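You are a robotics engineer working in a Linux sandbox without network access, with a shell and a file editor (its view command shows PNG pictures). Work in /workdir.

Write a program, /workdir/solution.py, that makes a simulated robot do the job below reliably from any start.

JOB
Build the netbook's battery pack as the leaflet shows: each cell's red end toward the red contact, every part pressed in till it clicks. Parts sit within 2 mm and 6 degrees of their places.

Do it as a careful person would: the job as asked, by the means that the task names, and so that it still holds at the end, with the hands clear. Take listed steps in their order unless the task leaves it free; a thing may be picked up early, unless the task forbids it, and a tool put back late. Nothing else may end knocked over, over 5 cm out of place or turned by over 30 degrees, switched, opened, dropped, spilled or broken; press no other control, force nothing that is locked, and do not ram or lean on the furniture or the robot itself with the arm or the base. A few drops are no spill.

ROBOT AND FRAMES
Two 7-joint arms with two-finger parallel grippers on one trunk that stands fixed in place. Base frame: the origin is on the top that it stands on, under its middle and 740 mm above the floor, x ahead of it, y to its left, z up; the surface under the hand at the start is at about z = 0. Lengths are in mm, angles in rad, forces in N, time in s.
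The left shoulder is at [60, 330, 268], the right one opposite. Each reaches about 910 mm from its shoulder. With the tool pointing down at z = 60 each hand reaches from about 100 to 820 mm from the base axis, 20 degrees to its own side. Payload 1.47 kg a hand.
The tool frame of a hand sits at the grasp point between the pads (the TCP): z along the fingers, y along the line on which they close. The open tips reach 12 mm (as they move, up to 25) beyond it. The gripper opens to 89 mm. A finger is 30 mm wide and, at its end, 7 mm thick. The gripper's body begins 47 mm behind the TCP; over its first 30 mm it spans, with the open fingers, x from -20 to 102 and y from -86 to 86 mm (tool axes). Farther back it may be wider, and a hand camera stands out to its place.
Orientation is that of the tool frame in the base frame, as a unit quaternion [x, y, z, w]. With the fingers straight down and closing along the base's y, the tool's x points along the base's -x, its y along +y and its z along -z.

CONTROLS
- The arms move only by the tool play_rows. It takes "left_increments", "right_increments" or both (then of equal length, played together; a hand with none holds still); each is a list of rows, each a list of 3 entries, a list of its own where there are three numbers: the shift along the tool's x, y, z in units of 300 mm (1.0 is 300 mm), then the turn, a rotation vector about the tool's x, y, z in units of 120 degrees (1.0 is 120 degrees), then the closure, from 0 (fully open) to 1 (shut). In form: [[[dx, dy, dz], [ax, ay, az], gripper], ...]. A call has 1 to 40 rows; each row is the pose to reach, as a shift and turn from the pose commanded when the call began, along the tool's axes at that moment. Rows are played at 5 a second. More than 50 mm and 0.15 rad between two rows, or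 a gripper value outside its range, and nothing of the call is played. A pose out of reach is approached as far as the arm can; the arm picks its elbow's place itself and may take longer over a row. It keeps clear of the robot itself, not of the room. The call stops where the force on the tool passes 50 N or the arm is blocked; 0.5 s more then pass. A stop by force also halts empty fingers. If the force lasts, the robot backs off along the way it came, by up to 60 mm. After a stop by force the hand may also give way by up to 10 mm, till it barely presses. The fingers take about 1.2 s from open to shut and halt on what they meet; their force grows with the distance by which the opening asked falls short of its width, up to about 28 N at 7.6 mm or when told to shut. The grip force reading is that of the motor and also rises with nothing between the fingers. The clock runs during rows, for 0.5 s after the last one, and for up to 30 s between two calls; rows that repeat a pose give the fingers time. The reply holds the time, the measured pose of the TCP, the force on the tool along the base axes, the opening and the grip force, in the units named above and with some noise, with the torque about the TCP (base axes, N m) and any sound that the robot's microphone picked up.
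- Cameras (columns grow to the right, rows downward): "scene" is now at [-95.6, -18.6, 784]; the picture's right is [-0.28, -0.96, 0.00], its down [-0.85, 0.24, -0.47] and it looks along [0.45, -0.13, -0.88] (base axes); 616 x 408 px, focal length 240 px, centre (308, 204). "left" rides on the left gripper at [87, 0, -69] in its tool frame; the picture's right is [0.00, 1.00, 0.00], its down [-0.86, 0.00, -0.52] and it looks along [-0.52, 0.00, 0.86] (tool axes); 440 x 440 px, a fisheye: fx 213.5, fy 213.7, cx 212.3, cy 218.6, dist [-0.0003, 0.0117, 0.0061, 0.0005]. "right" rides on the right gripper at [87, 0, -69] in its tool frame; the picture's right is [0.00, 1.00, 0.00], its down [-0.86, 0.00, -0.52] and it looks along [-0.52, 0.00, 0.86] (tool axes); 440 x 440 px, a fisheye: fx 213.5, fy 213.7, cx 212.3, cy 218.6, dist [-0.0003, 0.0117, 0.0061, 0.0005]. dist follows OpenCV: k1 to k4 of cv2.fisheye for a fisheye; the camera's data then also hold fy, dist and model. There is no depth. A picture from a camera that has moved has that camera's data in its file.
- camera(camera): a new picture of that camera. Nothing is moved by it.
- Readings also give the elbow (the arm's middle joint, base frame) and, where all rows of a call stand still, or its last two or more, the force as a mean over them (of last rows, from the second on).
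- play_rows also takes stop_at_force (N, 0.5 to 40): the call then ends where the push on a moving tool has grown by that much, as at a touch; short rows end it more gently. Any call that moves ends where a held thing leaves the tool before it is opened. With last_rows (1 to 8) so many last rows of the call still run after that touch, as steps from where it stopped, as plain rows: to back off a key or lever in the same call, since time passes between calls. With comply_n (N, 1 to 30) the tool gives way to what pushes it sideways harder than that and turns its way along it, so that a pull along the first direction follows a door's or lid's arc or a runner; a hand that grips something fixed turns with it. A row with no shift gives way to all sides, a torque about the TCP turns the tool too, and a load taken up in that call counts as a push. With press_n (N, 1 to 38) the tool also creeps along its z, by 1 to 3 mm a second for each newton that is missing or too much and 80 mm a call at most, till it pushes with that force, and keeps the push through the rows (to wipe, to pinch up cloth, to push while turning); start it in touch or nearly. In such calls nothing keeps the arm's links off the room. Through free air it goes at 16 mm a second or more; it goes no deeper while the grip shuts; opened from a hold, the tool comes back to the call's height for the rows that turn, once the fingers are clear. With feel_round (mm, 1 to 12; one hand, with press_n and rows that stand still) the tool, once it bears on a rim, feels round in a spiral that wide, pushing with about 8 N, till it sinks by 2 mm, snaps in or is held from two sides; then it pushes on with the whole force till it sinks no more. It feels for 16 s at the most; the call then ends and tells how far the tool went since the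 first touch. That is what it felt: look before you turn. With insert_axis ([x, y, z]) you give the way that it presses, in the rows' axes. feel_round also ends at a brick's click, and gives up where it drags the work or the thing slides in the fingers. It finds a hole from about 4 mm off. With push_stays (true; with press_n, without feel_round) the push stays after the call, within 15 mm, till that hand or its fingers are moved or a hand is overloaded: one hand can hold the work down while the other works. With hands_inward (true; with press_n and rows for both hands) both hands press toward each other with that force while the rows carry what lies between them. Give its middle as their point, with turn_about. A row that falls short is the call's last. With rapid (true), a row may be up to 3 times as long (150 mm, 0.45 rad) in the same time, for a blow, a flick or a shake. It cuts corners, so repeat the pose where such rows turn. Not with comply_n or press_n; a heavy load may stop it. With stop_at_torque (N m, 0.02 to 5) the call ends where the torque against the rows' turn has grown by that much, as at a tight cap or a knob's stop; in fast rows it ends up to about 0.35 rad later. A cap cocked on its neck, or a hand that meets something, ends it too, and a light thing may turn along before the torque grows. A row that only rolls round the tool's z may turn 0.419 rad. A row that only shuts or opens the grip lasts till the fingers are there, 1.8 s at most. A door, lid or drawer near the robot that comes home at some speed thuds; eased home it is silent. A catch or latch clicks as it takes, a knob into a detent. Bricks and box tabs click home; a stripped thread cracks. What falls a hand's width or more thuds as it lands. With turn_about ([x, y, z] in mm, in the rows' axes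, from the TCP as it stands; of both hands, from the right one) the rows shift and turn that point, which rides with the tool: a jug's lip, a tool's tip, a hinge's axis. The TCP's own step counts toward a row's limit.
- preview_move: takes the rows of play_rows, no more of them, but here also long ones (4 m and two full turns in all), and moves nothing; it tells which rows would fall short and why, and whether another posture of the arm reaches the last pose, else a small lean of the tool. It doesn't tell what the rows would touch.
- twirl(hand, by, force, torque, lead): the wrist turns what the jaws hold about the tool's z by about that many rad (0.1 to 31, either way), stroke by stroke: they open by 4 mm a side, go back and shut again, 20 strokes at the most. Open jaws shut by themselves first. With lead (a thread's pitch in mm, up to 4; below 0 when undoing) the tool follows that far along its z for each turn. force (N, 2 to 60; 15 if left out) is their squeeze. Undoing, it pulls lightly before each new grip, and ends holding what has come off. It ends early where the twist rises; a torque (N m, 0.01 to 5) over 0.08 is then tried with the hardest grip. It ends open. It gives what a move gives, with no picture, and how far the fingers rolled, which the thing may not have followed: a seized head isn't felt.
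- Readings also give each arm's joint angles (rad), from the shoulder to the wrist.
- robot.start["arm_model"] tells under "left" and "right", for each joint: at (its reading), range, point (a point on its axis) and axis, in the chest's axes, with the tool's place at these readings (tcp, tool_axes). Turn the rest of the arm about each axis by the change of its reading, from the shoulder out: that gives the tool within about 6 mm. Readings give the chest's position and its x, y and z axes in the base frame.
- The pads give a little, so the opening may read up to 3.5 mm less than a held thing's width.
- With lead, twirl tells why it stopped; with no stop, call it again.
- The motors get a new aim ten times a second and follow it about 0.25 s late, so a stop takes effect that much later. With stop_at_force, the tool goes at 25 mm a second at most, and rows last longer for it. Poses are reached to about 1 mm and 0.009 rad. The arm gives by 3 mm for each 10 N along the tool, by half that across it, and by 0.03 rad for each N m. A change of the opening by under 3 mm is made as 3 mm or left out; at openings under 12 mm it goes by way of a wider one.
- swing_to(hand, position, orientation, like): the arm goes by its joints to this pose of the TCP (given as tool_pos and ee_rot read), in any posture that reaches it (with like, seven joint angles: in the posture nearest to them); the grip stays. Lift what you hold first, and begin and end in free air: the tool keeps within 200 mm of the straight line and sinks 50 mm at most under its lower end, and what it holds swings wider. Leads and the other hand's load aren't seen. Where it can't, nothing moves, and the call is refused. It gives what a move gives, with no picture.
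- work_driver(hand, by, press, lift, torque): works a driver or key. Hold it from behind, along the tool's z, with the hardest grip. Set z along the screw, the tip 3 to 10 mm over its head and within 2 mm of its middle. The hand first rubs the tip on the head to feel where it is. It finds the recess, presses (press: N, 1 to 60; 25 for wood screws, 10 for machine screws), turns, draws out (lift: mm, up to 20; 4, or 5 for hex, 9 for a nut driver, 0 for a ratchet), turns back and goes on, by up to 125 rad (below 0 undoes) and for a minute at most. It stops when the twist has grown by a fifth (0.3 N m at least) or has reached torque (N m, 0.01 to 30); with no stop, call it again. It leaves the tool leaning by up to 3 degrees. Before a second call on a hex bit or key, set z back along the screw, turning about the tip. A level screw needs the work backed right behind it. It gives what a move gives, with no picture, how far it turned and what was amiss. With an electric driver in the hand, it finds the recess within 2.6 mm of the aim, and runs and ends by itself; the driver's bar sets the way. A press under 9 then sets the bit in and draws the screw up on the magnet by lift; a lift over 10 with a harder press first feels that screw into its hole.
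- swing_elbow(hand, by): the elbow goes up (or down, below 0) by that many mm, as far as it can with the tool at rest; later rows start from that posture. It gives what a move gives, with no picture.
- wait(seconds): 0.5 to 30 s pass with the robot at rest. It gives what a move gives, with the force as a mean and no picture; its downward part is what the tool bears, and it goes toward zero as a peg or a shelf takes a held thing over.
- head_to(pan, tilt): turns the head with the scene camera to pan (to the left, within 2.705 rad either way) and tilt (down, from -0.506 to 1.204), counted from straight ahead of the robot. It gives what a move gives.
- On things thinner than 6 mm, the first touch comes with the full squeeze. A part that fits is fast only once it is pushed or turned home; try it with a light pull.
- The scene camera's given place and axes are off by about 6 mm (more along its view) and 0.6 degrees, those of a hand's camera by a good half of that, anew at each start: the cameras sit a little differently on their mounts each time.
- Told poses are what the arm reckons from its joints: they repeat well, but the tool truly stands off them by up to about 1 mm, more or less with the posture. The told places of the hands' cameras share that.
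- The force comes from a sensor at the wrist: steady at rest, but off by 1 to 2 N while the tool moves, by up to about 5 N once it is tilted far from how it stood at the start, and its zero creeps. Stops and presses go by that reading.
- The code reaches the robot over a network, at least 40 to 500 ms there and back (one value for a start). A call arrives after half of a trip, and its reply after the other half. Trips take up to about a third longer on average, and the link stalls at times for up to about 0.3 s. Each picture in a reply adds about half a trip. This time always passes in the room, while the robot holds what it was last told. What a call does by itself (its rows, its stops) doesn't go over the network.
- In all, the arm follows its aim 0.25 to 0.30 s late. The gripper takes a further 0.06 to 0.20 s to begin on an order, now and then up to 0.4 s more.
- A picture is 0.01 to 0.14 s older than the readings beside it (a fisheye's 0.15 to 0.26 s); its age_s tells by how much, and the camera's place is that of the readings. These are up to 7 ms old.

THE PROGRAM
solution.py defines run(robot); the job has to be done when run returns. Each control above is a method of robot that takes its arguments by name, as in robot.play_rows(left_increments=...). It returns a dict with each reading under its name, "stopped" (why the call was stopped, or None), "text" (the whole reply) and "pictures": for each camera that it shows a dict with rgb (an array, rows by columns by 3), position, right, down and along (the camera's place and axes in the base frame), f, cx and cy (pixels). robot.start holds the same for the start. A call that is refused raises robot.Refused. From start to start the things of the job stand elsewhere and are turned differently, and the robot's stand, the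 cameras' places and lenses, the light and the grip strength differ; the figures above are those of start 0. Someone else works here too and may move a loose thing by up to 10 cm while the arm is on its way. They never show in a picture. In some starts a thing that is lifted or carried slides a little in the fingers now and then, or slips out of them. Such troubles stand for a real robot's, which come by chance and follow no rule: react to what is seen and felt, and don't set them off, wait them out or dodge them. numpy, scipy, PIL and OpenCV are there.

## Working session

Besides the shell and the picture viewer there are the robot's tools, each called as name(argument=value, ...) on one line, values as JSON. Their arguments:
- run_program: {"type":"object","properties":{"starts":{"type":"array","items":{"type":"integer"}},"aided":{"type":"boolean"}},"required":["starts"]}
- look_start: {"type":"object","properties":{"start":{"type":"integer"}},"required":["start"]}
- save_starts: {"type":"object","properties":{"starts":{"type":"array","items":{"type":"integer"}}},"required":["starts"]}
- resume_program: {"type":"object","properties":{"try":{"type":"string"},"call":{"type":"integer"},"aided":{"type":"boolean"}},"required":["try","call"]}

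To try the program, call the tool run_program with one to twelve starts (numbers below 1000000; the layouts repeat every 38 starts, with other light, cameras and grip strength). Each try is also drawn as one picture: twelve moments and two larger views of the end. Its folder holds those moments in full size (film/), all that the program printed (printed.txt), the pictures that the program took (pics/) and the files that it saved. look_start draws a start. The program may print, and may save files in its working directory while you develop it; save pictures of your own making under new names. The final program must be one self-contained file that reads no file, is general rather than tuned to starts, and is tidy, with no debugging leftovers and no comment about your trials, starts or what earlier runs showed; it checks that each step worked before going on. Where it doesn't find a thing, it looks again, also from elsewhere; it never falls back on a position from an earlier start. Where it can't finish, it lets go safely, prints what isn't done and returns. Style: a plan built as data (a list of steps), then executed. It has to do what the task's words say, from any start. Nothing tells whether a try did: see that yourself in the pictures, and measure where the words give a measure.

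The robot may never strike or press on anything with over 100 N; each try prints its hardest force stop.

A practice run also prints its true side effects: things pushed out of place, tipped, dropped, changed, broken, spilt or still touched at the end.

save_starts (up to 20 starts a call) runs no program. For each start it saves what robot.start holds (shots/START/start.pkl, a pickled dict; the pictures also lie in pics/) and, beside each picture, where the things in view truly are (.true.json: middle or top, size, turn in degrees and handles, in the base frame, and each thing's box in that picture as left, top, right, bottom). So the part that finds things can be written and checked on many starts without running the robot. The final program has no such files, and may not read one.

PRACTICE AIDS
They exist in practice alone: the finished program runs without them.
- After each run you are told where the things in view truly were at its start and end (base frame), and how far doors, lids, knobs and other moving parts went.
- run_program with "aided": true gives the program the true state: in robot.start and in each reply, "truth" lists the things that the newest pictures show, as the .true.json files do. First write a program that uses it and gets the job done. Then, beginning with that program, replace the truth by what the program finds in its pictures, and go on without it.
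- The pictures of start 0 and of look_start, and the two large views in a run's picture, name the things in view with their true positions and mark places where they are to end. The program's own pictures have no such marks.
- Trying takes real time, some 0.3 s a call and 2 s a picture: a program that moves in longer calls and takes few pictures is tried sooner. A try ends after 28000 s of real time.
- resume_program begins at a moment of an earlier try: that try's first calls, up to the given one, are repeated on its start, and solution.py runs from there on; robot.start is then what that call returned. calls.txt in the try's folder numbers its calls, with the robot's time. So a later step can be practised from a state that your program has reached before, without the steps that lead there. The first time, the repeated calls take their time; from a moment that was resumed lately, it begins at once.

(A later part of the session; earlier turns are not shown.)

```bash
cd /workdir; cat src/40_arm* src/45_grips*
```

```text
# -------------------------------------------------------------------------------------- arms

OPEN = 89.
PAD = 30.
LINKS = np.array([box(-60, 60, -65, 100, -190, 50), box(-48, 48, -50, 115, -48, 200),  # from the shoulder,
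                  box(-45, 97, -72, 45, 190, 338), box(-65, 97, -102, 42, 248, 470),    # the arm stretched up
                  box(-65, 15, -88, 42, 460, 678), box(-140, 15, -50, 50, 585, 735)])


def tip(width):
    """How far the finger tips reach beyond the TCP at this opening."""
    return np.sqrt(55 ** 2 - (width / 2 - 9) ** 2) - 29.6


def gripper(width):
    """The gripper as boxes in the tool frame; the first four are the fingers."""
    y, z = width / 2, tip(width)
    side = [(7, 0, 6), (12.5, 6, 48), (32, 38, 62), (54, 54, 92)]
    fingers = [box(-PAD / 2, PAD / 2, s * y, s * (y + out), z - a, z - b) for out, a, b in side for s in (1, -1)]
    return np.array(fingers + [box(-38, 38, -52, 52, -150, -45), box(-58, -33, -20, 20, -123, -85),
                               box(30, 110, -22, 22, -105, -60)])


PALM = gripper(OPEN)[8:]
PARKED = np.array([0, -0.6, 0, 2.0, 0, 1.8, 0])     # joint angles at which an arm is out of the way,
RAISED = np.array([0, -0.6, 0, 1.0, 0, 1.6, 0])     # and at which it leaves room on its own side too


class Arm:
    """One arm: its kinematics, its readings and its elementary moves."""

    def __init__(self, side, start, call):
        self.side, self.call, model = side, call, start['arm_model'][side]
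        chest = frame(start['chest axes'][0], start['chest axes'][2], start['chest position'])
        self.limits, self.reference = np.array(model['range']) + (0.15, -0.15), np.array(model['at'])
        self.limits[0], self.limits[5, 0] = (-1.9, 1.9), 0.3    # clear of the pole, and with the wrist bent one way
        self.pivots, self.axes = carry(chest, np.array(model['point'])), unit(model['axis'] @ chest[:3, :3].T)
        self.twists = np.zeros((7, 4, 4))
        self.twists[:, :3, :3] = np.cross(np.eye(3), self.axes[:, None])
        self.twists[:, :3, 3] = np.cross(self.pivots, self.axes)
        self.tool = chest @ frame(model['tool_axes'][0], model['tool_axes'][2], model['tcp'])
        self.shoulder = self.pivots[1]
        self.sign = np.sign(self.shoulder[1])
        self.sense = np.sign(self.axes[0, 2])     # the left arm is the mirror image of the right one
        self.links = inv(self.chain(np.zeros(7))[:6]) @ pose(self.shoulder) @ np.diag([1, self.sense, 1, 1]) @ LINKS
        self.load = self.held = None    # the thing in the fingers, and its pose in the tool's frame
        self.read(start)
        self.mount = Guess(inv(self.pose) @ told_place(start['pictures'][side]), (2.5, 2.5, 6, 0.35, 0.35, 0.35))
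        self.asked, self.trail = self.width, []     # the opening last asked for, the postures swung from

    def read(self, reply):
        self.pose = pose(reply[self.side + '_tool_pos'], Rotation.from_quat(reply[self.side + '_ee_rot']).as_rotvec())
        self.joints, self.force, self.torque, self.width = (
            np.array(reply[f'{self.side}_{name}']) for name in ('joint angles', 'ft_force', 'wrist_torque', 'width'))

    def chain(self, joints):
        """How each link has moved from where it is in the arm's model."""
        angle = (joints - self.reference)[..., None, None]
        out = np.eye(4) + np.sin(angle) * self.twists + (1 - np.cos(angle)) * (self.twists @ self.twists)
        for i in range(1, 7):
            out[..., i, :, :] = out[..., i - 1, :, :] @ out[..., i, :, :]
        return out

    def tcp(self, joints):
        return self.chain(joints)[..., 6, :, :] @ self.tool

    def body(self, joints, hand):
        """The boxes of the links, followed by the boxes `hand`, which are given in the tool frame."""
        chain = self.chain(joints)
        return np.concatenate([chain[..., :6, :, :] @ self.links, chain[..., 6:, :, :] @ self.tool @ hand], -3)

    def solve(self, targets, seeds):
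        """Joint angles that reach the targets, with the third joint as in the seeds; NaN where there are none."""
        joints = np.array(np.broadcast_to(seeds, np.broadcast_shapes(targets.shape[:-2] + (7,), seeds.shape)))
        free = [0, 1, 3, 4, 5]
        for _ in range(14):
            chain = self.chain(joints)
            tcp, links = chain[..., 6, :, :] @ self.tool, chain[..., free, :, :]
            axes, pivots = ((links[..., :3, :3] @ v[free, :, None])[..., 0] for v in (self.axes, self.pivots))
            levers = place(tcp)[..., None, :] - pivots - place(links)
            rates = np.concatenate([np.cross(axes, levers) / 300, np.cross(axes, tcp[..., None, :3, 2])], -1)
            miss = np.concatenate([place(targets - tcp) / 300, (targets - tcp)[..., :3, 2]], -1)
            step = np.linalg.solve(rates @ rates.swapaxes(-1, -2) + 1e-3 * np.eye(5), rates @ miss[..., None])[..., 0]
            joints[..., free] += step / np.maximum(1, abs(step).max(-1, keepdims=True) / 0.5)
        left = inv(self.tcp(joints)) @ targets
        joints[..., 6] += np.arctan2(left[..., 1, 0], left[..., 0, 0]) * np.sign(self.axes[6] @ self.tool[:3, 2])
        joints = (joints + np.pi) % (2 * np.pi) - np.pi
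        joints[(norm(miss, axis=-1) > 0.005) | ~self.allows(joints)] = np.nan
        return joints

    def allows(self, joints):
        return ((joints > self.limits[:, 0]) & (joints < self.limits[:, 1])).all(-1)

    def postures(self, targets, near):
        """For each target a few postures and how awkward each of them is, coming from the joints `near`."""
        wrist = place(targets) - 240 * targets[:, :3, 2] - self.shoulder
        seeds = np.array([[-third, 0.2, third, 1.7, fifth, 1.3, 0]
                          for third in (0, 0.6, -0.6, 1.2, -1.2) for fifth in (0, 1.4, -1.4)])
        seeds = seeds + np.outer(self.sense * np.arctan2(wrist[:, 1], wrist[:, 0]), np.eye(7)[0])[:, None]
        joints = self.solve(targets[:, None], seeds)
        cost = (joints[..., 2] ** 2 + 0.15 * joints[..., 4] ** 2 + 2 * ramp(joints[..., 5], 0.6, 0.3)
                + 3 * ramp(abs(joints[..., 6]), 2.4, 3) + 3 * ramp(joints[..., 3], 2.65, 3)
                + 0.3 * abs(joints - near).max(-1))
        return joints, np.nan_to_num(cost, nan=np.inf)

    def hand(self):
        """The gripper and what it holds, as boxes in the tool frame."""
        own = gripper(self.width)
        return np.concatenate([own, [self.held @ self.load.kind.box]]) if self.load else own

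    def boxes(self):
        return self.body(self.joints, self.hand())

    def swing(self, joints, target):
        self.trail.append(self.joints)
        reply = self.call('swing_to', hand=self.side, position=place(target).tolist(), like=joints.tolist(),
                          orientation=Rotation.from_matrix(target[:3, :3]).as_quat().tolist())
        if reply['stopped']:
            raise Setback(f'the {self.side} arm was stopped: {reply["stopped"]}')

    def slide(self, target, step=25., **manner):
        """Moves in a straight line; `manner` holds further arguments for play_rows."""
        by = offset(self.pose, target)
        count = int(np.clip(np.ceil(max(norm(by[:3]) / step, norm(by[3:]) / 0.1)), 1, 40))
        steps = [inv(self.pose) @ moved(self.pose, by * (k + 1) / count) for k in range(count)]
        rows = [[(place(s) / 300).tolist(), (turn_of(s) / radians(120)).tolist(),
                 float(np.clip(1 - self.asked / OPEN, 0, 1))] for s in steps]
        self.call('play_rows', **{self.side + '_increments': rows}, **manner)

    def settle(self, target):
        """Moves to a pose nearby, and corrects what is left of the way; small moves overshoot, so by halves."""
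        self.slide(target, stop_at_force=6)
        for _ in range(2):
            left = offset(self.pose, target)
            if norm(left[:2]) > 0.5 or norm(left[3:]) > 0.015:
                self.slide(moved(self.pose, left / 2), stop_at_force=6)

    def grip(self, width):
        self.asked = width
        self.slide(self.pose)

    def grasp(self):
        return Grip(inv(self.held), abs(self.held[1, :3]) @ self.load.kind.size, 0)

    def release(self, gap):
        """Opens the fingers by `gap` on each side; gives the thing that they held."""
        thing, width, self.load = self.load, self.grasp().width, None
        self.grip(width + 2 * gap)
        return thing

    def withdraw(self, distance):
        self.slide(self.pose @ pose(-distance * Z), step=12)
# ------------------------------------------------------------------------------------- grips

@dataclass(eq=False)
class Grip:
    """A way to hold a part."""
    tool: np.ndarray    # the tool's pose in the part's frame
    width: float
    cost: float
    gap: float = 5.     # between each finger and the part, before they close

    def boxes(self):
        """The room that the gripper takes up while it closes, in the part's frame."""
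        return self.tool @ np.concatenate([gripper(self.width)[:2], gripper(self.width + 2 * self.gap)])


def grips(kind, closing, approach, depths, shifts, pitches=(0,)):
    """Grips that close along one axis of a part and come in along another, rated by how much of it they cover."""
    size, across = np.array(kind.size), np.cross(closing, approach)
    width, found = abs(closing) @ size, []
    pad = dots(np.arange(0.5 - PAD / 2, PAD / 2), [0], tip(width) - np.arange(1.25, 20, 0.5))
    for depth, shift, pitch, sign in itertools.product(depths, shifts, pitches, (1, -1)):
        tips = across * shift + approach * (depth - abs(approach) @ size / 2 - PAD / 2 * abs(np.sin(radians(pitch))))
        tool = frame(sign * across, approach, tips) @ spin(Y, sign * pitch) @ pose(-tip(width) * Z)
        area = (abs(carry(tool, pad)) < size / 2).all(1).sum() / 2
        if area > 14:
            found.append(Grip(tool, width, 60 / area + abs(pitch) / 40))
    return found


@cache
def seating_grips(kind):
    """The grips with which a part can be put into the shell: from above, by its faces."""
    reach = {CIRCUIT: 24, LID: 30, CELL: 16}.get(kind, 14)
    upright = grips(kind, Y, -Z, [kind.depth], np.arange(-reach, reach + 1, 2))
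    return [Grip(turn @ g.tool, g.width, g.cost + (g.tool[0, 3] / reach) ** 2 * 2) for g in upright for turn in kind.turns]


def takeovers(kind, grip):
    """The seating grips that the other hand can take while this grip holds."""
    options = seating_grips(kind)
    room = clearance(np.array([g.boxes() for g in options]), grip.boxes(), 5)
    if room.max() < 1.5:
        raise Setback(f'the {kind.name} leaves the other hand no room')
    return [Grip(g.tool, g.width, g.cost + (5 - r) / 3) for g, r in zip(options, room) if r >= 1.5]


@cache
def lifting_grips(kind):
    """The grips with which a thin part that lies can be lifted and handed over: by its ends or its edges."""
    length, thickness, _ = kind.size
    found = []
    for side in (Y, -Y):
        depths, pitches = thickness - np.array([0.3, 1.3, 2.5]), (0, 15, -15, 30, -30)
        found += grips(kind, Z, -side, depths, [s * d for s in (1, -1) for d in np.arange(18, length / 2 + 4, 3)], pitches)
        if length < OPEN - 15:
            found += grips(kind, X, -side, depths, np.arange(-15, 16, 3), pitches)
    useful = []
    for grip in found:
        with suppress(Setback):
            useful.append(Grip(grip.tool, grip.width, 1 + grip.cost + min(g.cost for g in takeovers(kind, grip))))
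    return useful


@cache
def spare_grips(kind):
    """Grips that are only good for taking a part out of an awkward place and laying it down elsewhere."""
    found, size = [], np.array(kind.size)
    for closing, approach in itertools.product((X, Y, Z), (Y, -Y, Z, -Z) if kind.thin else (-Z,)):
        width, height, breadth = closing @ size, abs(approach) @ size, abs(np.cross(closing, approach)) @ size
        if breadth and width < OPEN - 15:
            shifts = np.linspace(-1, 1, 7) * (min(breadth / 4, 25) if breadth > 20 else 12)
            depths = {height - 0.3, 0.7 * height, min(12 if kind is CELL else 6, height - 0.3)}
            found += grips(kind, closing, approach, depths, shifts, range(-45, 46, 15))
    return [Grip(turn @ g.tool, g.width, 7 + g.cost) for g in found for turn in (kind.turns if kind is CELL else [np.eye(4)])]


def ways_to_pick(thing, bench):
    """The grips for which there is room where the thing is now, with their costs there."""
    kind, around, ways = thing.kind, bench.boxes([thing]), []
    options = [g for g in seating_grips(kind) + spare_grips(kind) + (lifting_grips(kind) if kind.thin else [])
               if (thing.pose @ g.tool)[2, 2] < -0.7]
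    around = around[[clearance(thing.box[None], b[None], 120) < 120 or i < 2 for i, b in enumerate(around)]]
    for gap in (5, 3, 1.5):
        options = [Grip(g.tool, g.width, g.cost, gap) for g in options]
        hands = thing.pose @ np.array([g.boxes() for g in options]).reshape(len(options), -1, 4, 4)
        under, beside = clearance(hands, around[:2], 4), clearance(hands, around[2:], 4)
        flank = np.minimum(beside, clearance(hands @ np.diag([1, 1, 0.5, 1]), around[1:2], 4))
        costs = (5 - gap) / 3 + ramp(flank, 2, 0) + 2 * np.maximum(-beside, 0) + 2 * np.maximum(-under, 0)
        ways += [Grip(g.tool, g.width, g.cost + cost + 2 * (1 + (thing.pose @ g.tool)[2, 2]), gap)
                 for g, cost, fits in zip(options, costs, (beside > -1) & (under > -1)) if fits]
        options = [g for g, cost in zip(options, costs) if cost > (5 - gap) / 3 + 0.6]
        if not options:
            break
    return ways


def ways_to_push(thing, bench):
    """Yields (pose, shift, cost) for the pushes with which the shut fingers can move a part away from what hems it in."""
    around, floor = bench.boxes([thing]), bottom(thing.box)
    heading = frame(thing.pose[:3, 0], Z, (*thing.pose[:2, 3], floor + tip(0)))
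    for aim, angle, yaw in itertools.product((0, 0.45, -0.45), range(0, 360, 30), (0, 90)):
        way = (heading @ spin(Z, angle))[:3, 0]
        for rise in (1.5, 4, 10):
            path = (pose(np.outer(range(-140, 30, 2), way)) @ heading @ pose((aim * thing.kind.size[0], 0, rise))
                    @ spin(Z, angle + yaw) @ frame(X, -Z))
            start = (clearance(path[:, None] @ gripper(0)[:4], thing.box[None], 3) < 2).argmax() - 1
            if start >= 0 and clearance(path[start:start + 14, None] @ gripper(0), around, 1).min() > 0.5:
                room = clearance(pose([20 * way]) @ thing.box, around[top(around) > floor + 2])
                yield from ((path[start] @ turn, 25 * way, (rise - room) / 2) for turn in spin(Z, [0, 180]))
                break


def resting_pose(kind, grip):
    """The pose over the ground in which a part is best let go: a thin one flat, or else leaning so that it falls flat."""
    ways = spin(X, np.arange(0, 360, 45)) if kind.thin else kind.turns
    height = np.full(len(ways), 9.) if kind is CELL else -bottom(ways @ kind.box)
    fall = np.maximum(-bottom(ways[:, None] @ grip.boxes()).min(1) - height - 2, 0)
    best = ((ways @ grip.tool)[:, 2, 2] + fall / 10 + kind.thin * abs(ways[:, 2, 2]) ** 3).argmin()
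    return pose((height + fall)[best] * Z) @ ways[best]
```

```bash
cd /workdir; cat src/50_rig* src/70_plan*
```

```text
# ------------------------------------------------------------------------ moving and looking

class Rig:
    """Both arms and their cameras, moved so that they keep clear of the bench and of each other."""

    def __init__(self, robot):
        self.robot, self.bench, self.dice = robot, Bench(), np.random.default_rng(0)
        self.clicks = 0     # heard since the part in question was picked up
        self.barred = []    # the swings that the robot has refused, or made in its own way
        self.arms = [Arm(side, robot.start, self.call) for side in ('left', 'right')]

    def call(self, control, **arguments):
        try:
            reply = getattr(self.robot, control)(**arguments)
        except self.robot.Refused as refusal:
            raise Refusal(f'{control} was refused: {refusal}') from None
        self.clicks += sum('snap' in line for line in reply['text'].splitlines() if 'heard' in line)
        if 'left_tool_pos' in reply:
            for arm in self.arms:
                arm.read(reply)
        for arm in self.arms:
            if arm.load and (arm.width < 2 or f'{arm.side} hand): the held thing left' in (reply['stopped'] or '')):
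                lost, part, arm.load = arm.load, arm.pose @ arm.held, None
                lost.doubtful = True
                lost.pose = frame(part[:3, 0], Z, (*part[:2, 3], self.bench.ground(place(part)) + lost.kind.size[2] / 2))
                self.bench.things.append(lost)
                raise Setback(f'the {lost.kind.name} slipped out of the {arm.side} hand')
        return reply

    def other(self, arm):
        return self.arms[arm is self.arms[0]]

    def room(self, arm, joints, hand, obstacles):
        """How much room the arm has in these postures."""
        body = arm.body(joints, hand)
        return np.minimum(clearance(body[..., 1:, :, :], obstacles), clearance(body[..., 5:, :, :], body[..., :2, :, :]))

    def reachable(self, arm, targets, costs, hand, obstacles, margin):
        """Yields (cost, index, joints) for targets at which the arm has room, the cheap ones first."""
        order = np.argsort(costs, kind='stable')
        order = order[np.isfinite(costs[order])]
        for start in range(0, len(order), 200):
            some = order[start:start + 200]
            some = some[clearance(targets[some, None] @ hand, obstacles, margin) >= margin]
            if len(some):
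                joints, awkward = arm.postures(targets[some], arm.joints)
                total = awkward + costs[some, None]
                for _ in range(40):
                    i, j = np.unravel_index(total.argmin(), total.shape)
                    if np.isinf(total[i, j]):
                        break
                    if self.room(arm, joints[i, j], hand, obstacles) >= margin:
                        yield total[i, j], some[i], joints[i, j]
                        total[i] = np.inf
                    total[i, abs(joints[i] - joints[i, j]).max(-1) < 0.05] = np.inf

    def passable(self, arm, start, end, obstacles, margin):
        """Whether one swing leads from a posture to another; it may leave and enter tight places."""
        span = abs(end - start).max()
        share = np.linspace(0, 1, 3 + int(span / 0.03))
        path = start + np.outer(share, end - start)
        line = place(arm.tcp(path))
        if (any(abs(np.r_[start, end] - swing).max() < 0.25 for swing in self.barred)
                or norm(line - line[0] - np.outer(share, line[-1] - line[0]), axis=1).max() > 170
                or line[:, 2].min() < line[[0, -1], 2].min() - 40):
            return False
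        room = self.room(arm, path, arm.hand(), obstacles)
        needed = np.minimum(room[0] + 20 * span * share, room[-1] + 20 * span * (1 - share)) - 1.5
        return (room >= np.minimum(needed, margin)).all()

    def route(self, arm, goal, obstacles, detours=0):
        """Postures that lead to the goal with the fewest swings, or None; so many random `detours` are tried as well."""
        ends = np.array([arm.joints, goal])
        stops = [s for lift in ((0, 0, 70), (-40, 0, 150), (0, 0, 280))
                 for s in arm.solve(pose(lift) @ arm.tcp(ends), ends)]
        stops += [*arm.solve(arm.tcp(ends) @ pose(-110 * Z), ends), *np.c_[ends[::-1, 0], ends[:, 1:]], PARKED]
        stops += [start + lift for start in (arm.joints, ends.mean(0), goal)
                  for lift in ((0, -0.3, 0, -0.1, 0, 0, 0), (0, -0.6, 0, -0.5, 0, 0, 0))] + arm.trail[:-7:-1]
        stops += [*arm.joints + self.dice.normal(size=(detours, 7)) * np.linspace(0.1, 0.6, detours)[:, None]]
        margin = 4 if detours else 12
        stops = [s for s in stops if arm.allows(s) and self.room(arm, s, arm.hand(), obstacles) > margin - 3]
        routes = [[arm.joints]]
        for route in routes:
            if self.passable(arm, route[-1], goal, obstacles, margin):
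                return route[1:] + [goal]
            ways = [self.passable(arm, route[-1], stop, obstacles, margin) for stop in stops]
            routes += [route + [stop] for stop, way in zip(stops, ways) if way]
            stops = [stop for stop, way in zip(stops, ways) if not way]
        return None

    def travel(self, arm, joints, target, obstacles, detours=0):
        """Swings to a posture, if there is a way that the robot accepts."""
        for _ in range(5):
            route = self.route(arm, joints, obstacles, detours)
            if not route:
                break
            for stop in route:
                swing = np.r_[arm.joints, stop]
                with suppress(Refusal):
                    arm.swing(stop, target if stop is joints else arm.tcp(stop))
                    if stop is joints:
                        return True
                    if abs(arm.joints - stop).max() < 0.3:
                        continue
                self.barred.append(swing)
                break
        return False

    def obstacles(self, arm):
        return np.array([*self.bench.boxes(), *self.other(arm).boxes(), STRAYS])

    def go(self, arm, targets, costs, reserved=()):
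        """Takes the arm to the best of the targets to which there is a way."""
        obstacles = np.array([*self.obstacles(arm), *reserved])
        options = itertools.islice(self.reachable(arm, targets, costs, arm.hand(), obstacles, 15), 15)
        return any(self.travel(arm, joints, targets[index], obstacles) for _, index, joints in options)

    def openings(self, arm, targets, costs, back, obstacles):
        """Yields (cost, index, joints) for postures `back` mm before targets that the arm can then slide to."""
        for cost, index, joints in self.reachable(arm, targets, costs, PALM, obstacles, 4):
            joints = arm.solve(targets[index] @ pose(-back * Z), joints)
            if not np.isnan(joints).any() and self.room(arm, joints, PALM, obstacles) > 4:
                yield cost, index, joints

    def approach(self, arm, targets, costs, back):
        """Takes the arm to `back` mm before the best of the targets; gives that target's index."""
        obstacles = self.obstacles(arm)
        for _, index, joints in itertools.islice(self.openings(arm, targets, costs, back, obstacles[:-1]), 60):
            if (self.room(arm, joints, arm.hand(), obstacles[:-1]) > 2
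                    and self.travel(arm, joints, targets[index] @ pose(-back * Z), obstacles)):
                return index
        raise Setback(f'the {arm.side} hand cannot get there')

    def park(self, arm, posture=PARKED):
        """Takes the arm out of the way, after the other one if that hems it in."""
        def parked(one):
            return (min(abs(one.joints - posture).max(), abs(one.joints - RAISED).max()) < 0.2
                    or any(self.travel(one, posture, one.tcp(posture), self.obstacles(one), detours) for detours in (0, 60)))

        if not (parked(arm) or parked(self.other(arm)) and parked(arm)):
            raise Setback(f'the {arm.side} arm cannot make way')

    def shoot(self, arm):
        self.call('wait', seconds=0.5)
        picture = self.call('camera', camera=arm.side)['pictures'][arm.side]
        cover = np.concatenate([arm.pose @ gripper(arm.width)[:-1], self.other(arm).body(
            self.other(arm).joints, gripper(self.other(arm).width))])
        return Shot(picture, arm.pose, arm.mount, cover)

    def look(self, arm, points, liking, cover, distances, reserved=()):
        """Takes a picture of the points from where `liking` (a cost for each direction to the camera) is best."""
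        leans = [(0, 0)] + list(itertools.product((28, 55), range(0, 360, 45)))
        turns = np.array([spin(Z, way) @ spin(Y, lean) @ spin(Z, yaw - way) @ frame(X, -Z)
                          for lean, way in leans for yaw in range(0, 360, 30)])
        rays = unit(np.array([(x, y, 1) for x in (-0.45, 0, 0.45) for y in (0, -0.3, -0.65)]))
        turn, ray, distance = (np.array(v) for v in zip(*itertools.product(turns, rays, distances)))
        back = -((turn @ arm.mount.pose)[:, :3, :3] @ ray[..., None])[..., 0]
        eyes = points.mean(0) + back * distance[:, None]
        targets = pose(eyes - place(turn @ arm.mount.pose)) @ turn
        turning = np.arccos(np.clip((np.einsum('nij,ij->n', turn[:, :3, :3], arm.pose[:3, :3]) - 1) / 2, -1, 1))
        costs = liking(back) + 2 * (1 + turn[:, 2, 2]) + 3 * (1 - ray[:, 2]) + distance / 60 + 0.3 * turning
        sight = unit((points - eyes[:, None]) @ (turn @ arm.mount.pose)[:, :3, :3])
        costs += 12 * (crosses(points, eyes[:, None], cover) | (sight[..., 2] < 0.55) | (sight[..., 1] > 0.15)).mean(-1)
        if not self.go(arm, targets, costs, reserved):
            raise Setback(f'the {arm.side} hand finds no place to look from')
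        return self.shoot(arm)

    def survey(self, arm):
        """Pictures of the arm's half of the bench, from above."""
        shots = []
        for x, y in ((70, 340), (-150, 340), (-150, 110), (70, 110)):
            patch = dots((x - 100, x, x + 100), arm.sign * y + np.array([-120, 0, 120]), [BOARD_TOP])
            with suppress(Setback):
                shots.append(self.look(arm, carry(self.bench.board, patch), lambda way: 20 * (1 - way[:, 2]),
                                       self.bench.furniture(), (240, 290)))
        return shots

    def circle(self, arm):
        """Pictures of the shell, with the hand turned about its own axis from one to the next."""
        if not self.go(arm, self.bench.shell @ frame(X, -Z, (0, 0, 130))[None], np.zeros(1)):
            raise Setback(f'the {arm.side} hand does not reach the shell')
        shots, start, joints = [], arm.pose, arm.joints
        for wrist in (-2.1, 0, 2.1):
            turned = np.r_[joints[:6], wrist]
            if self.travel(arm, turned, start @ inv(arm.tcp(joints)) @ arm.tcp(turned), self.obstacles(arm)):
                shots.append(self.shoot(arm))
        return shots
# ---------------------------------------------------------------------------------- the plan

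@dataclass(eq=False)
class Step:
    """One part to be fitted."""
    name: str
    kind: Kind
    seat: np.ndarray        # its pose in the shell's frame
    entry: float = 12.      # how far above the seat it still touches nothing
    drop: float = 7.        # how far above the seat it may be let go
    push: tuple = (0, 0)    # where on its top it is pressed


PLAN = [
    Step('protection board', CIRCUIT, frame(-Y, Z, (-22.4, 25.5, 23.5))),
    Step('blade connector', CONNECTOR, frame(-Y, Z, (-22.4, -73, 23.5))),
    Step('black contact', BLACK, frame(X, Z, (5.75, 107.25, 23.5)), entry=22, drop=8, push=(0, -5.5)),
    Step('red contact', RED, frame(X, Z, (5.75, -107.25, 23.5)), entry=22, drop=8, push=(0, 5.5)),
    *(Step(f'{side} link', LINK, frame(X, Z, (5.75, y, 23.5))) for side, y in (('left', 35.75), ('right', -35.75))),
    *(Step(f'{side} {row} cell', CELL, frame(-Y, Z, (x, y, 23)), entry=22, drop=16)
      for row, x in (('back', 15.95), ('front', -4.45)) for side, y in (('left', 70.7), ('middle', -0.8), ('right', -72.3))),
    Step('lid', LID, frame(-Y, Z, (0, 0, 30)), entry=15),
]


def fetch(builder, steps, failures):
    """Gets hold of a part for the first of the steps; one that has fallen into its place is pressed in, which is told."""
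    step, bench = steps[0], builder.bench
    seats, loose = [bench.shell @ s.seat for s in steps if s.kind is step.kind], bench.loose(step.kind)
    if not loose or failures and len(loose) < len(seats) or failures % 4 == 3:
        builder.take_stock([s.kind for s in steps])
    thing = builder.choose(steps)
    arm = builder.handier(thing)[failures // 2 % 2]
    shots = builder.locate(arm, thing, seats)
    if builder.sits(thing, step):
        thing.pose = bench.shell @ step.seat
        builder.press(arm, thing, step, again=True)
    elif any(builder.sits(thing, later) for later in steps):
        raise Setback(f'the {step.kind.name} has fallen into the place of a later one')
    elif failures % 5 == 4 or not ways_to_pick(thing, bench):
        builder.nudge(arm, thing)
    else:
        builder.pick(arm, thing, shots)
    return thing.seated


def advance(builder, steps, failures):
    """Does what comes next for the first of the steps; tells whether its part is then pressed in."""
    step, arm = steps[0], next((arm for arm in builder.arms if arm.load), None)
    if not arm:
        return fetch(builder, steps, failures)
    if failures < 3 and not arm.load.doubtful and builder.can_seat(arm, step):
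        builder.press(arm, builder.insert(arm, step), step)
        return True
    if failures < 3 and not arm.load.doubtful and builder.can_pass(arm):
        builder.hand_over(arm)
    elif failures < 3 and step.kind is CIRCUIT and abs(arm.held[2, 1]) > 0.5 and builder.can_pass(arm):
        builder.inspect(arm)
    else:
        builder.lay_down(arm)
    return False


def carry_out(builder, steps):
    """Does the first of the steps, trying again after setbacks; tells whether it is done."""
    failures = 0    # in a row
    for _ in range(30):
        try:
            if advance(builder, steps, failures):
                return True
            failures = 0
        except Setback as setback:
            print(f'{steps[0].name}: {setback}')
            failures, builder.setbacks = failures + 1, builder.setbacks + 1
            with suppress(Setback):
                builder.back_off()
                for arm in builder.arms if failures > 1 else ():
                    builder.park(arm)
    return False


def run(robot):
    builder, steps = Builder(robot), list(PLAN)
    builder.find_bench()
    while steps and carry_out(builder, steps):
        print(f'{steps.pop(0).name}: pressed in')
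    for arm in builder.arms:
        with suppress(Setback):
            if arm.load:
                builder.lay_down(arm)
        with suppress(Setback):
            builder.park(arm)
    if steps:
        print('not done:', ', '.join(step.name for step in steps))
```

```bash
cd /workdir; cat src/60_skills*
```

```text
# ---------------------------------------------------------------------------- handling parts

UNSEEN = Kind('whatever lies about', (600, 1000, 80), 0, None, {})
HOVER = 28.     # how far above its seat a part is measured
FIRM = 40.      # the hardest push on a part, in N


class Builder(Rig):
    """What the robot can do with the parts."""

    setbacks = 0    # with the part in question

    def whim(self, count):
        """Costs that grow with the setbacks and vary by chance, so that what has failed is not simply done again."""
        return self.dice.normal(size=count) * np.clip(self.setbacks - 1, 0, 6) / 2

    def find_bench(self):
        """Finds the work board with the head's camera."""
        picture = self.robot.start['pictures']['scene']
        for pan in (0, 0.5, -0.5, None):
            board = find_board(picture)
            if board is not None:
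                self.bench.board, self.bench.shell = board, board @ NEST_MIDDLE
                self.bench.leaflet = board @ pose((165, 0, 0)) @ np.diag([1, 1.4, 1, 1])     # it may stand to either side
                return
            if pan is not None:
                self.call('head_to', pan=pan, tilt=1.1)
                picture = self.call('camera', camera='scene')['pictures']['scene']
        raise Setback('the work board is not to be seen')

    def take_stock(self, kinds):
        """Looks over the whole bench for the loose parts, which are of these kinds, and measures the fixtures."""
        bench, shots = self.bench, []
        seated, last = [thing for thing in bench.things if thing.seated], {kind: bench.loose(kind) for kind in kinds}
        bench.things = [*seated, Thing(UNSEEN, bench.board)]
        for arm in self.arms[::-1]:
            self.park(arm)
        for arm in self.arms:
            shots += self.survey(arm) + ([] if seated else self.circle(arm))
            self.park(arm)
        if not seated:
            board, sure = calibrate(shots, bench.board)
            if sure < 0.35:
                raise Setback('the shell is not to be seen in its nest')
            bench.board, bench.shell, bench.leaflet = board, board @ NEST_MIDDLE, find_leaflet(shots, board)
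        bench.things = seated
        for kind in (LID, CELL, CONNECTOR, LINK, RED, BLACK, CIRCUIT):
            if kind in kinds:
                found = find(kind, shots, bench, bench.region(place(bench.board), 520), bench.things, kinds.count(kind),
                             [thing.pose for thing in last[kind]])
                bench.things += [thing for _, thing in found]

    def locate(self, arm, thing, seats):
        """Looks at a loose part from close by and from two sides, following it if it has been moved."""
        bench, kind = self.bench, thing.kind
        self.park(self.other(arm), RAISED if arm.sign * thing.pose[1, 3] < -120 else PARKED)
        for _ in range(3):
            shots, spot, slant = [], place(thing.pose), self.whim(3)

            def liking(way):
                return (12 * abs(way[:, 2] - 0.87) + 4 * kind.thin * ramp(abs(way @ thing.pose[:3, 1]), 0.5, 0) + way @ slant
                        + sum(8 * ramp(way @ unit(place(s.camera) - spot), 0.6, 1) for s in shots))

            for _ in range(2):
                shots.append(self.look(arm, corners(thing.box), liking, bench.boxes([thing]),
                                       (190, 230) if kind is LID else (135, 160, 200)))
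            found = find(kind, shots, bench, bench.region(spot, 120), [t for t in bench.things if t is not thing],
                         starts=[thing.pose], seats=[seat for seat in seats if norm(place(seat) - spot) < 70])
            if not found:
                break
            at = found[0][1].pose
            thing.pose = at if kind.mark or at[:3, 2] @ thing.pose[:3, 2] > 0 else at @ spin(Y, 180)
            if norm(place(at) - spot) < 20:
                return shots
        bench.things.remove(thing)
        raise Setback(f'the {kind.name} is no longer where it was')

    def find_top(self, arm, thing):
        """Tries to tell a contact's top from its foot, as upside down it does not click; it has to lie flat on the mat."""
        bench, sags = self.bench, []
        if abs(thing.pose[2, 1]) < 0.99 or abs(thing.pose[2, 3] - BOARD_TOP - 2.5) > 2:
            return False
        for lean in (0, 0.2, -0.2):
            shot = self.look(arm, corners(thing.box), lambda way: abs(way @ thing.pose[:3, ::2] - (lean, 0)) @ (8, 30),
                             bench.boxes([thing]), (95, 110, 125, 150))
            guess = thing.kind.guess(thing.pose, (1, 0.1, 1, 0.1, 1, 0.1))
            adjust([guess], [shot], bench.clutter([thing]), (2, 1))
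            sags.append(sag(guess.pose, shot))
            if abs(sum(sags)) > 0.16:
                thing.pose = thing.pose @ spin(Y, 180 * (sum(sags) < 0))
                return True
        return False

    def close_on(self, arm, thing, grip, at):
        """Slides the open fingers round the part, which is `at` that pose, and shuts them."""
        target = at @ grip.tool
        arm.settle(target @ pose(-(thing.kind.depth + 8) * Z))
        arm.slide(target, step=5, stop_at_force=4)
        short = place(inv(arm.pose) @ target)[2]
        if short < 2:
            arm.grip(0)
            if abs(arm.width + 1 - grip.width) < 3:
                arm.load, arm.held = thing, inv(arm.pose) @ at
                arm.held[1, 3] = 0
                return
            arm.grip(grip.width + 2 * grip.gap)
        arm.withdraw(35)
        raise Setback(f'the fingers ' + ('missed' if short < 2 else 'met something beside') + f' the {thing.kind.name}')

    def handier(self, thing):
        """The arms in the order of the ease with which they get at a loose part."""
        ways = ways_to_pick(thing, self.bench)
        targets = thing.pose @ np.reshape([way.tool for way in ways], (-1, 4, 4))
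        costs = np.array([2 * way.cost for way in ways])

        def effort(arm):
            obstacles = np.concatenate([self.bench.boxes(), self.other(arm).boxes()[:1]])
            return norm(place(thing.pose) - arm.shoulder) / 40 + next(self.openings(arm, targets, costs, 40, obstacles), [99])[0]

        return sorted(self.arms, key=effort)

    def sits(self, thing, step):
        """Whether a loose part is in the step's place, the right way round, and only has to be pressed."""
        ways = inv(self.bench.shell @ step.seat) @ thing.pose @ thing.kind.turns
        return (thing.kind is step.kind and (abs(place(ways[0])) < (4, 3.5, 5)).all()
                and np.einsum('nii->n', ways[:, :3, :3]).max() > 2.93)

    def choose(self, steps):
        """The loose part to deal with next: one that has gone astray, or else the one that is easiest to get at."""
        bench, kind = self.bench, steps[0].kind

        def rank(thing):
            return (not self.sits(thing, steps[0]), any(self.sits(thing, step) for step in steps),
                    not thing.doubtful, clearance(thing.box[None], bench.shell @ TRAY) > 1,
                    min([way.cost for way in ways_to_pick(thing, bench)], default=np.inf))

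        if not bench.loose(kind):
            raise Setback(f'no {kind.name} is to be seen')
        return min(bench.loose(kind), key=rank)

    def pick(self, arm, thing, shots):
        """Picks up a loose part, which these pictures show."""
        bench, kind, cover = self.bench, thing.kind, self.bench.clutter([thing])
        if kind.mark:
            thing.doubtful = kind is CIRCUIT and orient(kind, thing.pose, shots, cover)[1] < SURE
        else:
            thing.doubtful = not self.find_top(arm, thing)
        ways = ways_to_pick(thing, bench)
        if not ways:
            raise Setback(f'there is no room for the fingers at the {kind.name}')
        costs = np.array([way.cost for way in ways]) + self.whim(len(ways))
        arm.grip(ways[costs.argmin()].width + 10)
        grip = ways[self.approach(arm, thing.pose @ [way.tool for way in ways], 2 * costs, 40)]
        if abs(arm.asked - grip.width - 2 * grip.gap) > 1:
            arm.grip(grip.width + 2 * grip.gap)
        last, guess = self.shoot(arm), kind.guess(thing.pose, (0.7,) * 6)
        adjust([guess], [*shots, last], cover, (2, 1, 1), [shot.wobble for shot in shots])
        if support(guess, [last], cover) < min(0.2, support(guess, shots, cover) - 0.4):
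            raise Setback(f'the {kind.name} has been moved')
        self.close_on(arm, thing, grip, guess.pose)
        bench.things.remove(thing)
        self.clicks = 0
        arm.slide(pose(45 * Z) @ arm.pose, step=8)

    def nudge(self, arm, thing):
        """Pushes a loose part aside with the shut fingers, to where they have more room to grip it."""
        pushes = list(ways_to_push(thing, self.bench))
        if not pushes:
            raise Setback(f'the fingers cannot get at the {thing.kind.name}')
        starts, shifts, costs = (np.array(column) for column in zip(*pushes))
        arm.grip(0)
        best = self.approach(arm, starts, costs + self.whim(len(costs)), 40)
        arm.settle(pose(20 * Z) @ starts[best])
        arm.slide(starts[best], step=5, stop_at_force=4)
        arm.slide(pose(shifts[best]) @ arm.pose, step=4, stop_at_force=6)
        thing.pose = pose(place(arm.pose - starts[best]) * (0.8, 0.8, 0)) @ thing.pose
        arm.slide(pose(40 * Z - shifts[best] / 4) @ arm.pose, step=8)

    def gauge(self, arm, shots, play, bodies=()):
        """Measures how the part sits in the hand; the fingers fix it to within `play` between them."""
        kind, cover = arm.load.kind, self.bench.clutter()
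        closing = abs(arm.held[1, :3]) > 0.7
        for free in (4, 0.8):       # unless it has clearly slid, it is very nearly where it was taken
            slack = np.r_[np.where(closing, play, free), np.where(closing, 8, 1)] * (1, 1, 1, 0.1 if kind is CELL else 1, 1, 1)
            guess = kind.guess(arm.pose @ arm.held, slack)
            adjust([guess], shots, cover, (8, 5, 3))
            adjust([guess, *bodies], shots, cover, (2, 1.5, 1, 1), [shot.wobble for shot in shots])
            if norm(place(guess.pose - guess.prior)) > 3.5:
                break
        if support(guess, shots, cover) > 0.2:
            arm.held = inv(arm.pose) @ guess.pose
        part = arm.pose @ arm.held
        turned, sure = orient(kind, part, shots, ())
        if turned is not part and sure > SURE:
            arm.held = inv(arm.pose) @ turned
            raise Setback(f'the {kind.name} has to be turned round')

    def present(self, giver):
        """Holds the part out in such a way that the other hand can take it."""
        taker, bench, ours = self.other(giver), self.bench, inv(giver.held)
        theirs = min(takeovers(giver.load.kind, giver.grasp()), key=lambda grip: grip.cost).tool
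        level = frame(-Z, -giver.sign * Y) @ inv(frame((ours + theirs)[:3, 2] + 0.3 * Y * ours[1, 2] + 0.01 * Y,
                                                       (ours - theirs)[:3, 2]))
        places = carry(bench.board, dots((-90, -10, 60), (-190, 0, 190), (80, 130, 190)))
        parts = np.array([pose(at) @ spin(Z, yaw) @ level for at in places for yaw in range(-90, 91, 30)])
        takings = parts[:, None] @ [theirs, theirs @ spin(Z, 180)]
        costs = (place(parts)[:, 2] / 100 + (abs(place(inv(bench.shell) @ parts))[:, :2] < (60, 150)).all(1)
                 + taker.postures(takings.reshape(-1, 4, 4), taker.joints)[1].reshape(len(parts), -1).min(1))
        obstacles = self.obstacles(giver)
        for _, index, joints in self.reachable(giver, parts @ ours, costs, giver.hand(), obstacles, 20):
            around = np.array([*bench.boxes(), *giver.body(joints, giver.hand()), STRAYS])
            ways = self.openings(taker, takings[index], np.zeros(2), 30, around)
            if (any(self.room(taker, way, PALM, around) > 15 and self.route(taker, way, around) for _, _, way in ways)
                    and self.travel(giver, joints, parts[index] @ ours, obstacles)):
                return
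        raise Setback('the hands find no place to meet')

    def inspect(self, arm):
        """Shows the protection board's free face to the other hand's camera, to see at which end its plug is."""
        watcher, thing = self.other(arm), arm.load
        self.park(watcher)
        self.present(arm)
        part = arm.pose @ arm.held
        shot = self.look(watcher, corners(part @ thing.kind.box), lambda way: -12 * way @ part[:3, 1] * np.sign(arm.held[2, 1]),
                         np.concatenate([self.bench.boxes(), arm.boxes()[:-1]]), (135, 160, 200))
        part, sure = orient(thing.kind, part, [shot], ())
        if sure < SURE:
            raise Setback(f'the plug of the {thing.kind.name} is not to be seen')
        arm.held, thing.doubtful = inv(arm.pose) @ part, False

    def hand_over(self, giver):
        """Lets the other hand take the part by its upper edge."""
        taker, thing = self.other(giver), giver.load
        self.park(taker)
        self.present(giver)
        ways = takeovers(thing.kind, giver.grasp())
        taker.grip(35)
        self.approach(taker, giver.pose @ giver.held @ [way.tool for way in ways], np.array([2 * way.cost for way in ways]), 30)
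        shots = [self.shoot(giver), self.shoot(taker)]
        shots[1].wobble.slack = (1.2, 1.2, 1.2, 0.2, 0.2, 0.2)      # the arms agree less well in such postures
        self.gauge(giver, shots, 0.3)
        part = giver.pose @ giver.held
        grip = min(takeovers(thing.kind, giver.grasp()), key=lambda way: way.cost + 9 * norm(offset(taker.pose, part @ way.tool)[3:]))
        taker.grip(grip.width + 2 * grip.gap)
        self.close_on(taker, thing, grip, part)
        giver.release(5)
        giver.withdraw(40)

    def lay_down(self, arm):
        """Puts the part down on a free spot of the work board, and lets go of it."""
        bench, kind, ours = self.bench, arm.load.kind, inv(arm.held)
        self.park(self.other(arm))
        rest = resting_pose(kind, arm.grasp())
        parts = np.array([bench.board @ pose(spot) @ spin(Z, yaw) @ rest for yaw in range(0, 360, 45)
                          for spot in dots(range(-110, 111, 20), range(-340, 341, 20), [BOARD_TOP])])
        room = clearance((parts @ kind.box)[:, None], bench.clutter(), 45)
        room = np.minimum(room, 4 * clearance(parts[:, None] @ ours @ gripper(arm.width + 10), bench.boxes()[2:]))
        reach = norm(place(parts)[:, :2] - arm.shoulder[:2], axis=1)
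        costs = np.where(room > 5, (45 - room) / 3 + abs(reach - 380) / 15 + self.whim(len(room)), np.inf)
        part = parts[self.approach(arm, parts @ ours, costs, 45)]
        arm.slide(pose(-2 * Z) @ part @ ours, step=5, stop_at_force=3)
        thing = arm.release(4)
        thing.pose, thing.doubtful = part, True
        bench.things.append(thing)
        arm.withdraw(45)

    def can_seat(self, arm, step):
        """Whether the part is held from above and by its faces, and the fingers let it go deep enough."""
        targets, lifts = self.placings(arm, self.bench.shell @ step.seat)
        return targets[0, 2, 2] < -0.94 and abs(targets[0, :3, 1] @ (self.bench.shell @ step.seat)[:3, 1]) > 0.9 and lifts.min() <= step.drop

    def can_pass(self, arm):
        with suppress(Setback):
            return arm.load.kind.thin and takeovers(arm.load.kind, arm.grasp())

    def back_off(self):
        """Lifts the hands that are down among the parts."""
        for arm in self.arms:
            if arm.pose[2, 3] < 75:
                arm.slide(pose(30 * Z) @ arm.pose, step=8, stop_at_force=8)

    def placings(self, arm, seat):
        """The tool's poses that put the held part into its seat, and how far above each the fingers are stopped."""
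        targets = seat @ arm.load.kind.turns @ inv(arm.held)
        targets = targets[targets[:, 2, 2] < targets[:, 2, 2].min() + 0.01]
        lifts = np.arange(0, HOVER, 0.5)
        fingers = pose(np.outer(lifts, Z))[:, None, None] @ targets[:, None] @ gripper(arm.load.kind.size[1] + 3)[:4]
        return targets, lifts[(clearance(fingers, self.bench.clutter(), 1) > 0.2).argmax(0)]

    def insert(self, arm, step):
        """Lowers the part into its place in the shell, while the other hand's camera watches, and lets go of it."""
        bench, watcher, kind = self.bench, self.other(arm), step.kind
        self.park(watcher)
        seat = bench.shell @ step.seat
        targets, lifts = self.placings(arm, seat)
        self.approach(arm, targets, lifts, HOVER)
        lower = arm.boxes()[5:]
        points = corners(arm.pose @ arm.held @ kind.box)
        side = seat[:3, 1] * (1, 1, 0)
        view = self.look(watcher, points, lambda way: 12 * abs(way[:, 2] - 0.62) + 12 * (0.8 - (
            way @ side if kind is CIRCUIT else abs(way @ side))), np.concatenate([bench.boxes(), arm.boxes()[:-1]]),
                         (200, 240) if kind is LID else (135, 160, 200), pose(-HOVER * Z) @ lower)
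        for _ in range(3):
            shell = Guess(bench.shell, (0.3, 0.3, 0.01, 0.01, 0.01, 0.1), {'grey': tops([*TRAY, *inv(NEST_MIDDLE) @ NEST])})
            self.gauge(arm, [self.shoot(arm), view], 0.7, [shell])
            seat = shell.pose @ step.seat
            targets, lifts = self.placings(arm, seat)
            best = (inv(arm.pose) @ targets)[:, 0, 0].argmax()
            target, lift = targets[best], lifts[best]
            deep = target[2, 3] + max(lift, 1) + 2
            arm.settle(pose((HOVER - 6) * Z) @ target)
            arm.settle(pose(step.entry * Z) @ target)
            arm.slide(pose((lift - 0.5) * Z) @ target, step=3, stop_at_force=7)
            if arm.pose[2, 3] > deep:
                arm.slide(arm.pose, press_n=5, feel_round=3.5)
            if arm.pose[2, 3] < deep:
                thing = arm.release(3)
                thing.pose = seat
                bench.things.append(thing)
                return thing
            arm.slide(pose((HOVER + place(target - arm.pose)[2]) * Z) @ arm.pose, step=8)
            view = self.shoot(watcher)
        raise Setback(f'the {kind.name} does not go into its place')

    def push(self, arm, target):
        """Pushes down on the target, harder and harder till there is a click; gives how far beyond it the tool got."""
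        arm.settle(pose(7 * Z) @ target)
        free, strain = arm.force, np.zeros(3)
        arm.slide(pose(-1.5 * Z) @ target, step=3, stop_at_force=3)
        for _ in range(30):
            left, load = place(target - arm.pose), arm.force - free
            if self.clicks or left[2] > 3 or load[2] > (FIRM if left[2] > -3.5 else FIRM / 3):
                break
            further = np.r_[left[:2] + load[:2] / 6, -1.5]
            strain += further
            arm.slide(pose(place(arm.pose - target) + further) @ target)
        arm.slide(pose(35 * Z - strain) @ arm.pose, step=12)
        return left[2]

    def press(self, arm, thing, step, again=False):
        """Presses a part home with the shut finger tips. One that is pressed `again` may have clicked before."""
        kind, seat = thing.kind, thing.pose
        targets = frame(np.outer((1, -1), seat[:3, 0]), -Z, carry(seat, np.array([*step.push, kind.size[2] / 2])) + tip(0) * Z)
        if again:
            self.approach(arm, targets, np.zeros(2), 30)
        target = targets[(inv(arm.pose) @ targets)[:, 0, 0].argmax()]
        arm.slide(pose((place(target - arm.pose)[2] + 12) * Z) @ arm.pose, step=5)
        if self.clicks:
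            arm.withdraw(25)
        else:
            arm.grip(0)
            home = -1.5 < self.push(arm, target) < 3
            if not (self.clicks or home and again and kind.mark):
                if home and not kind.mark:
                    thing.pose = seat @ spin(Y, 180)      # a contact that is home without a click is upside down
                raise Setback(f'the {kind.name} did not click')
        thing.seated, self.clicks, self.setbacks = True, 0, 0
```

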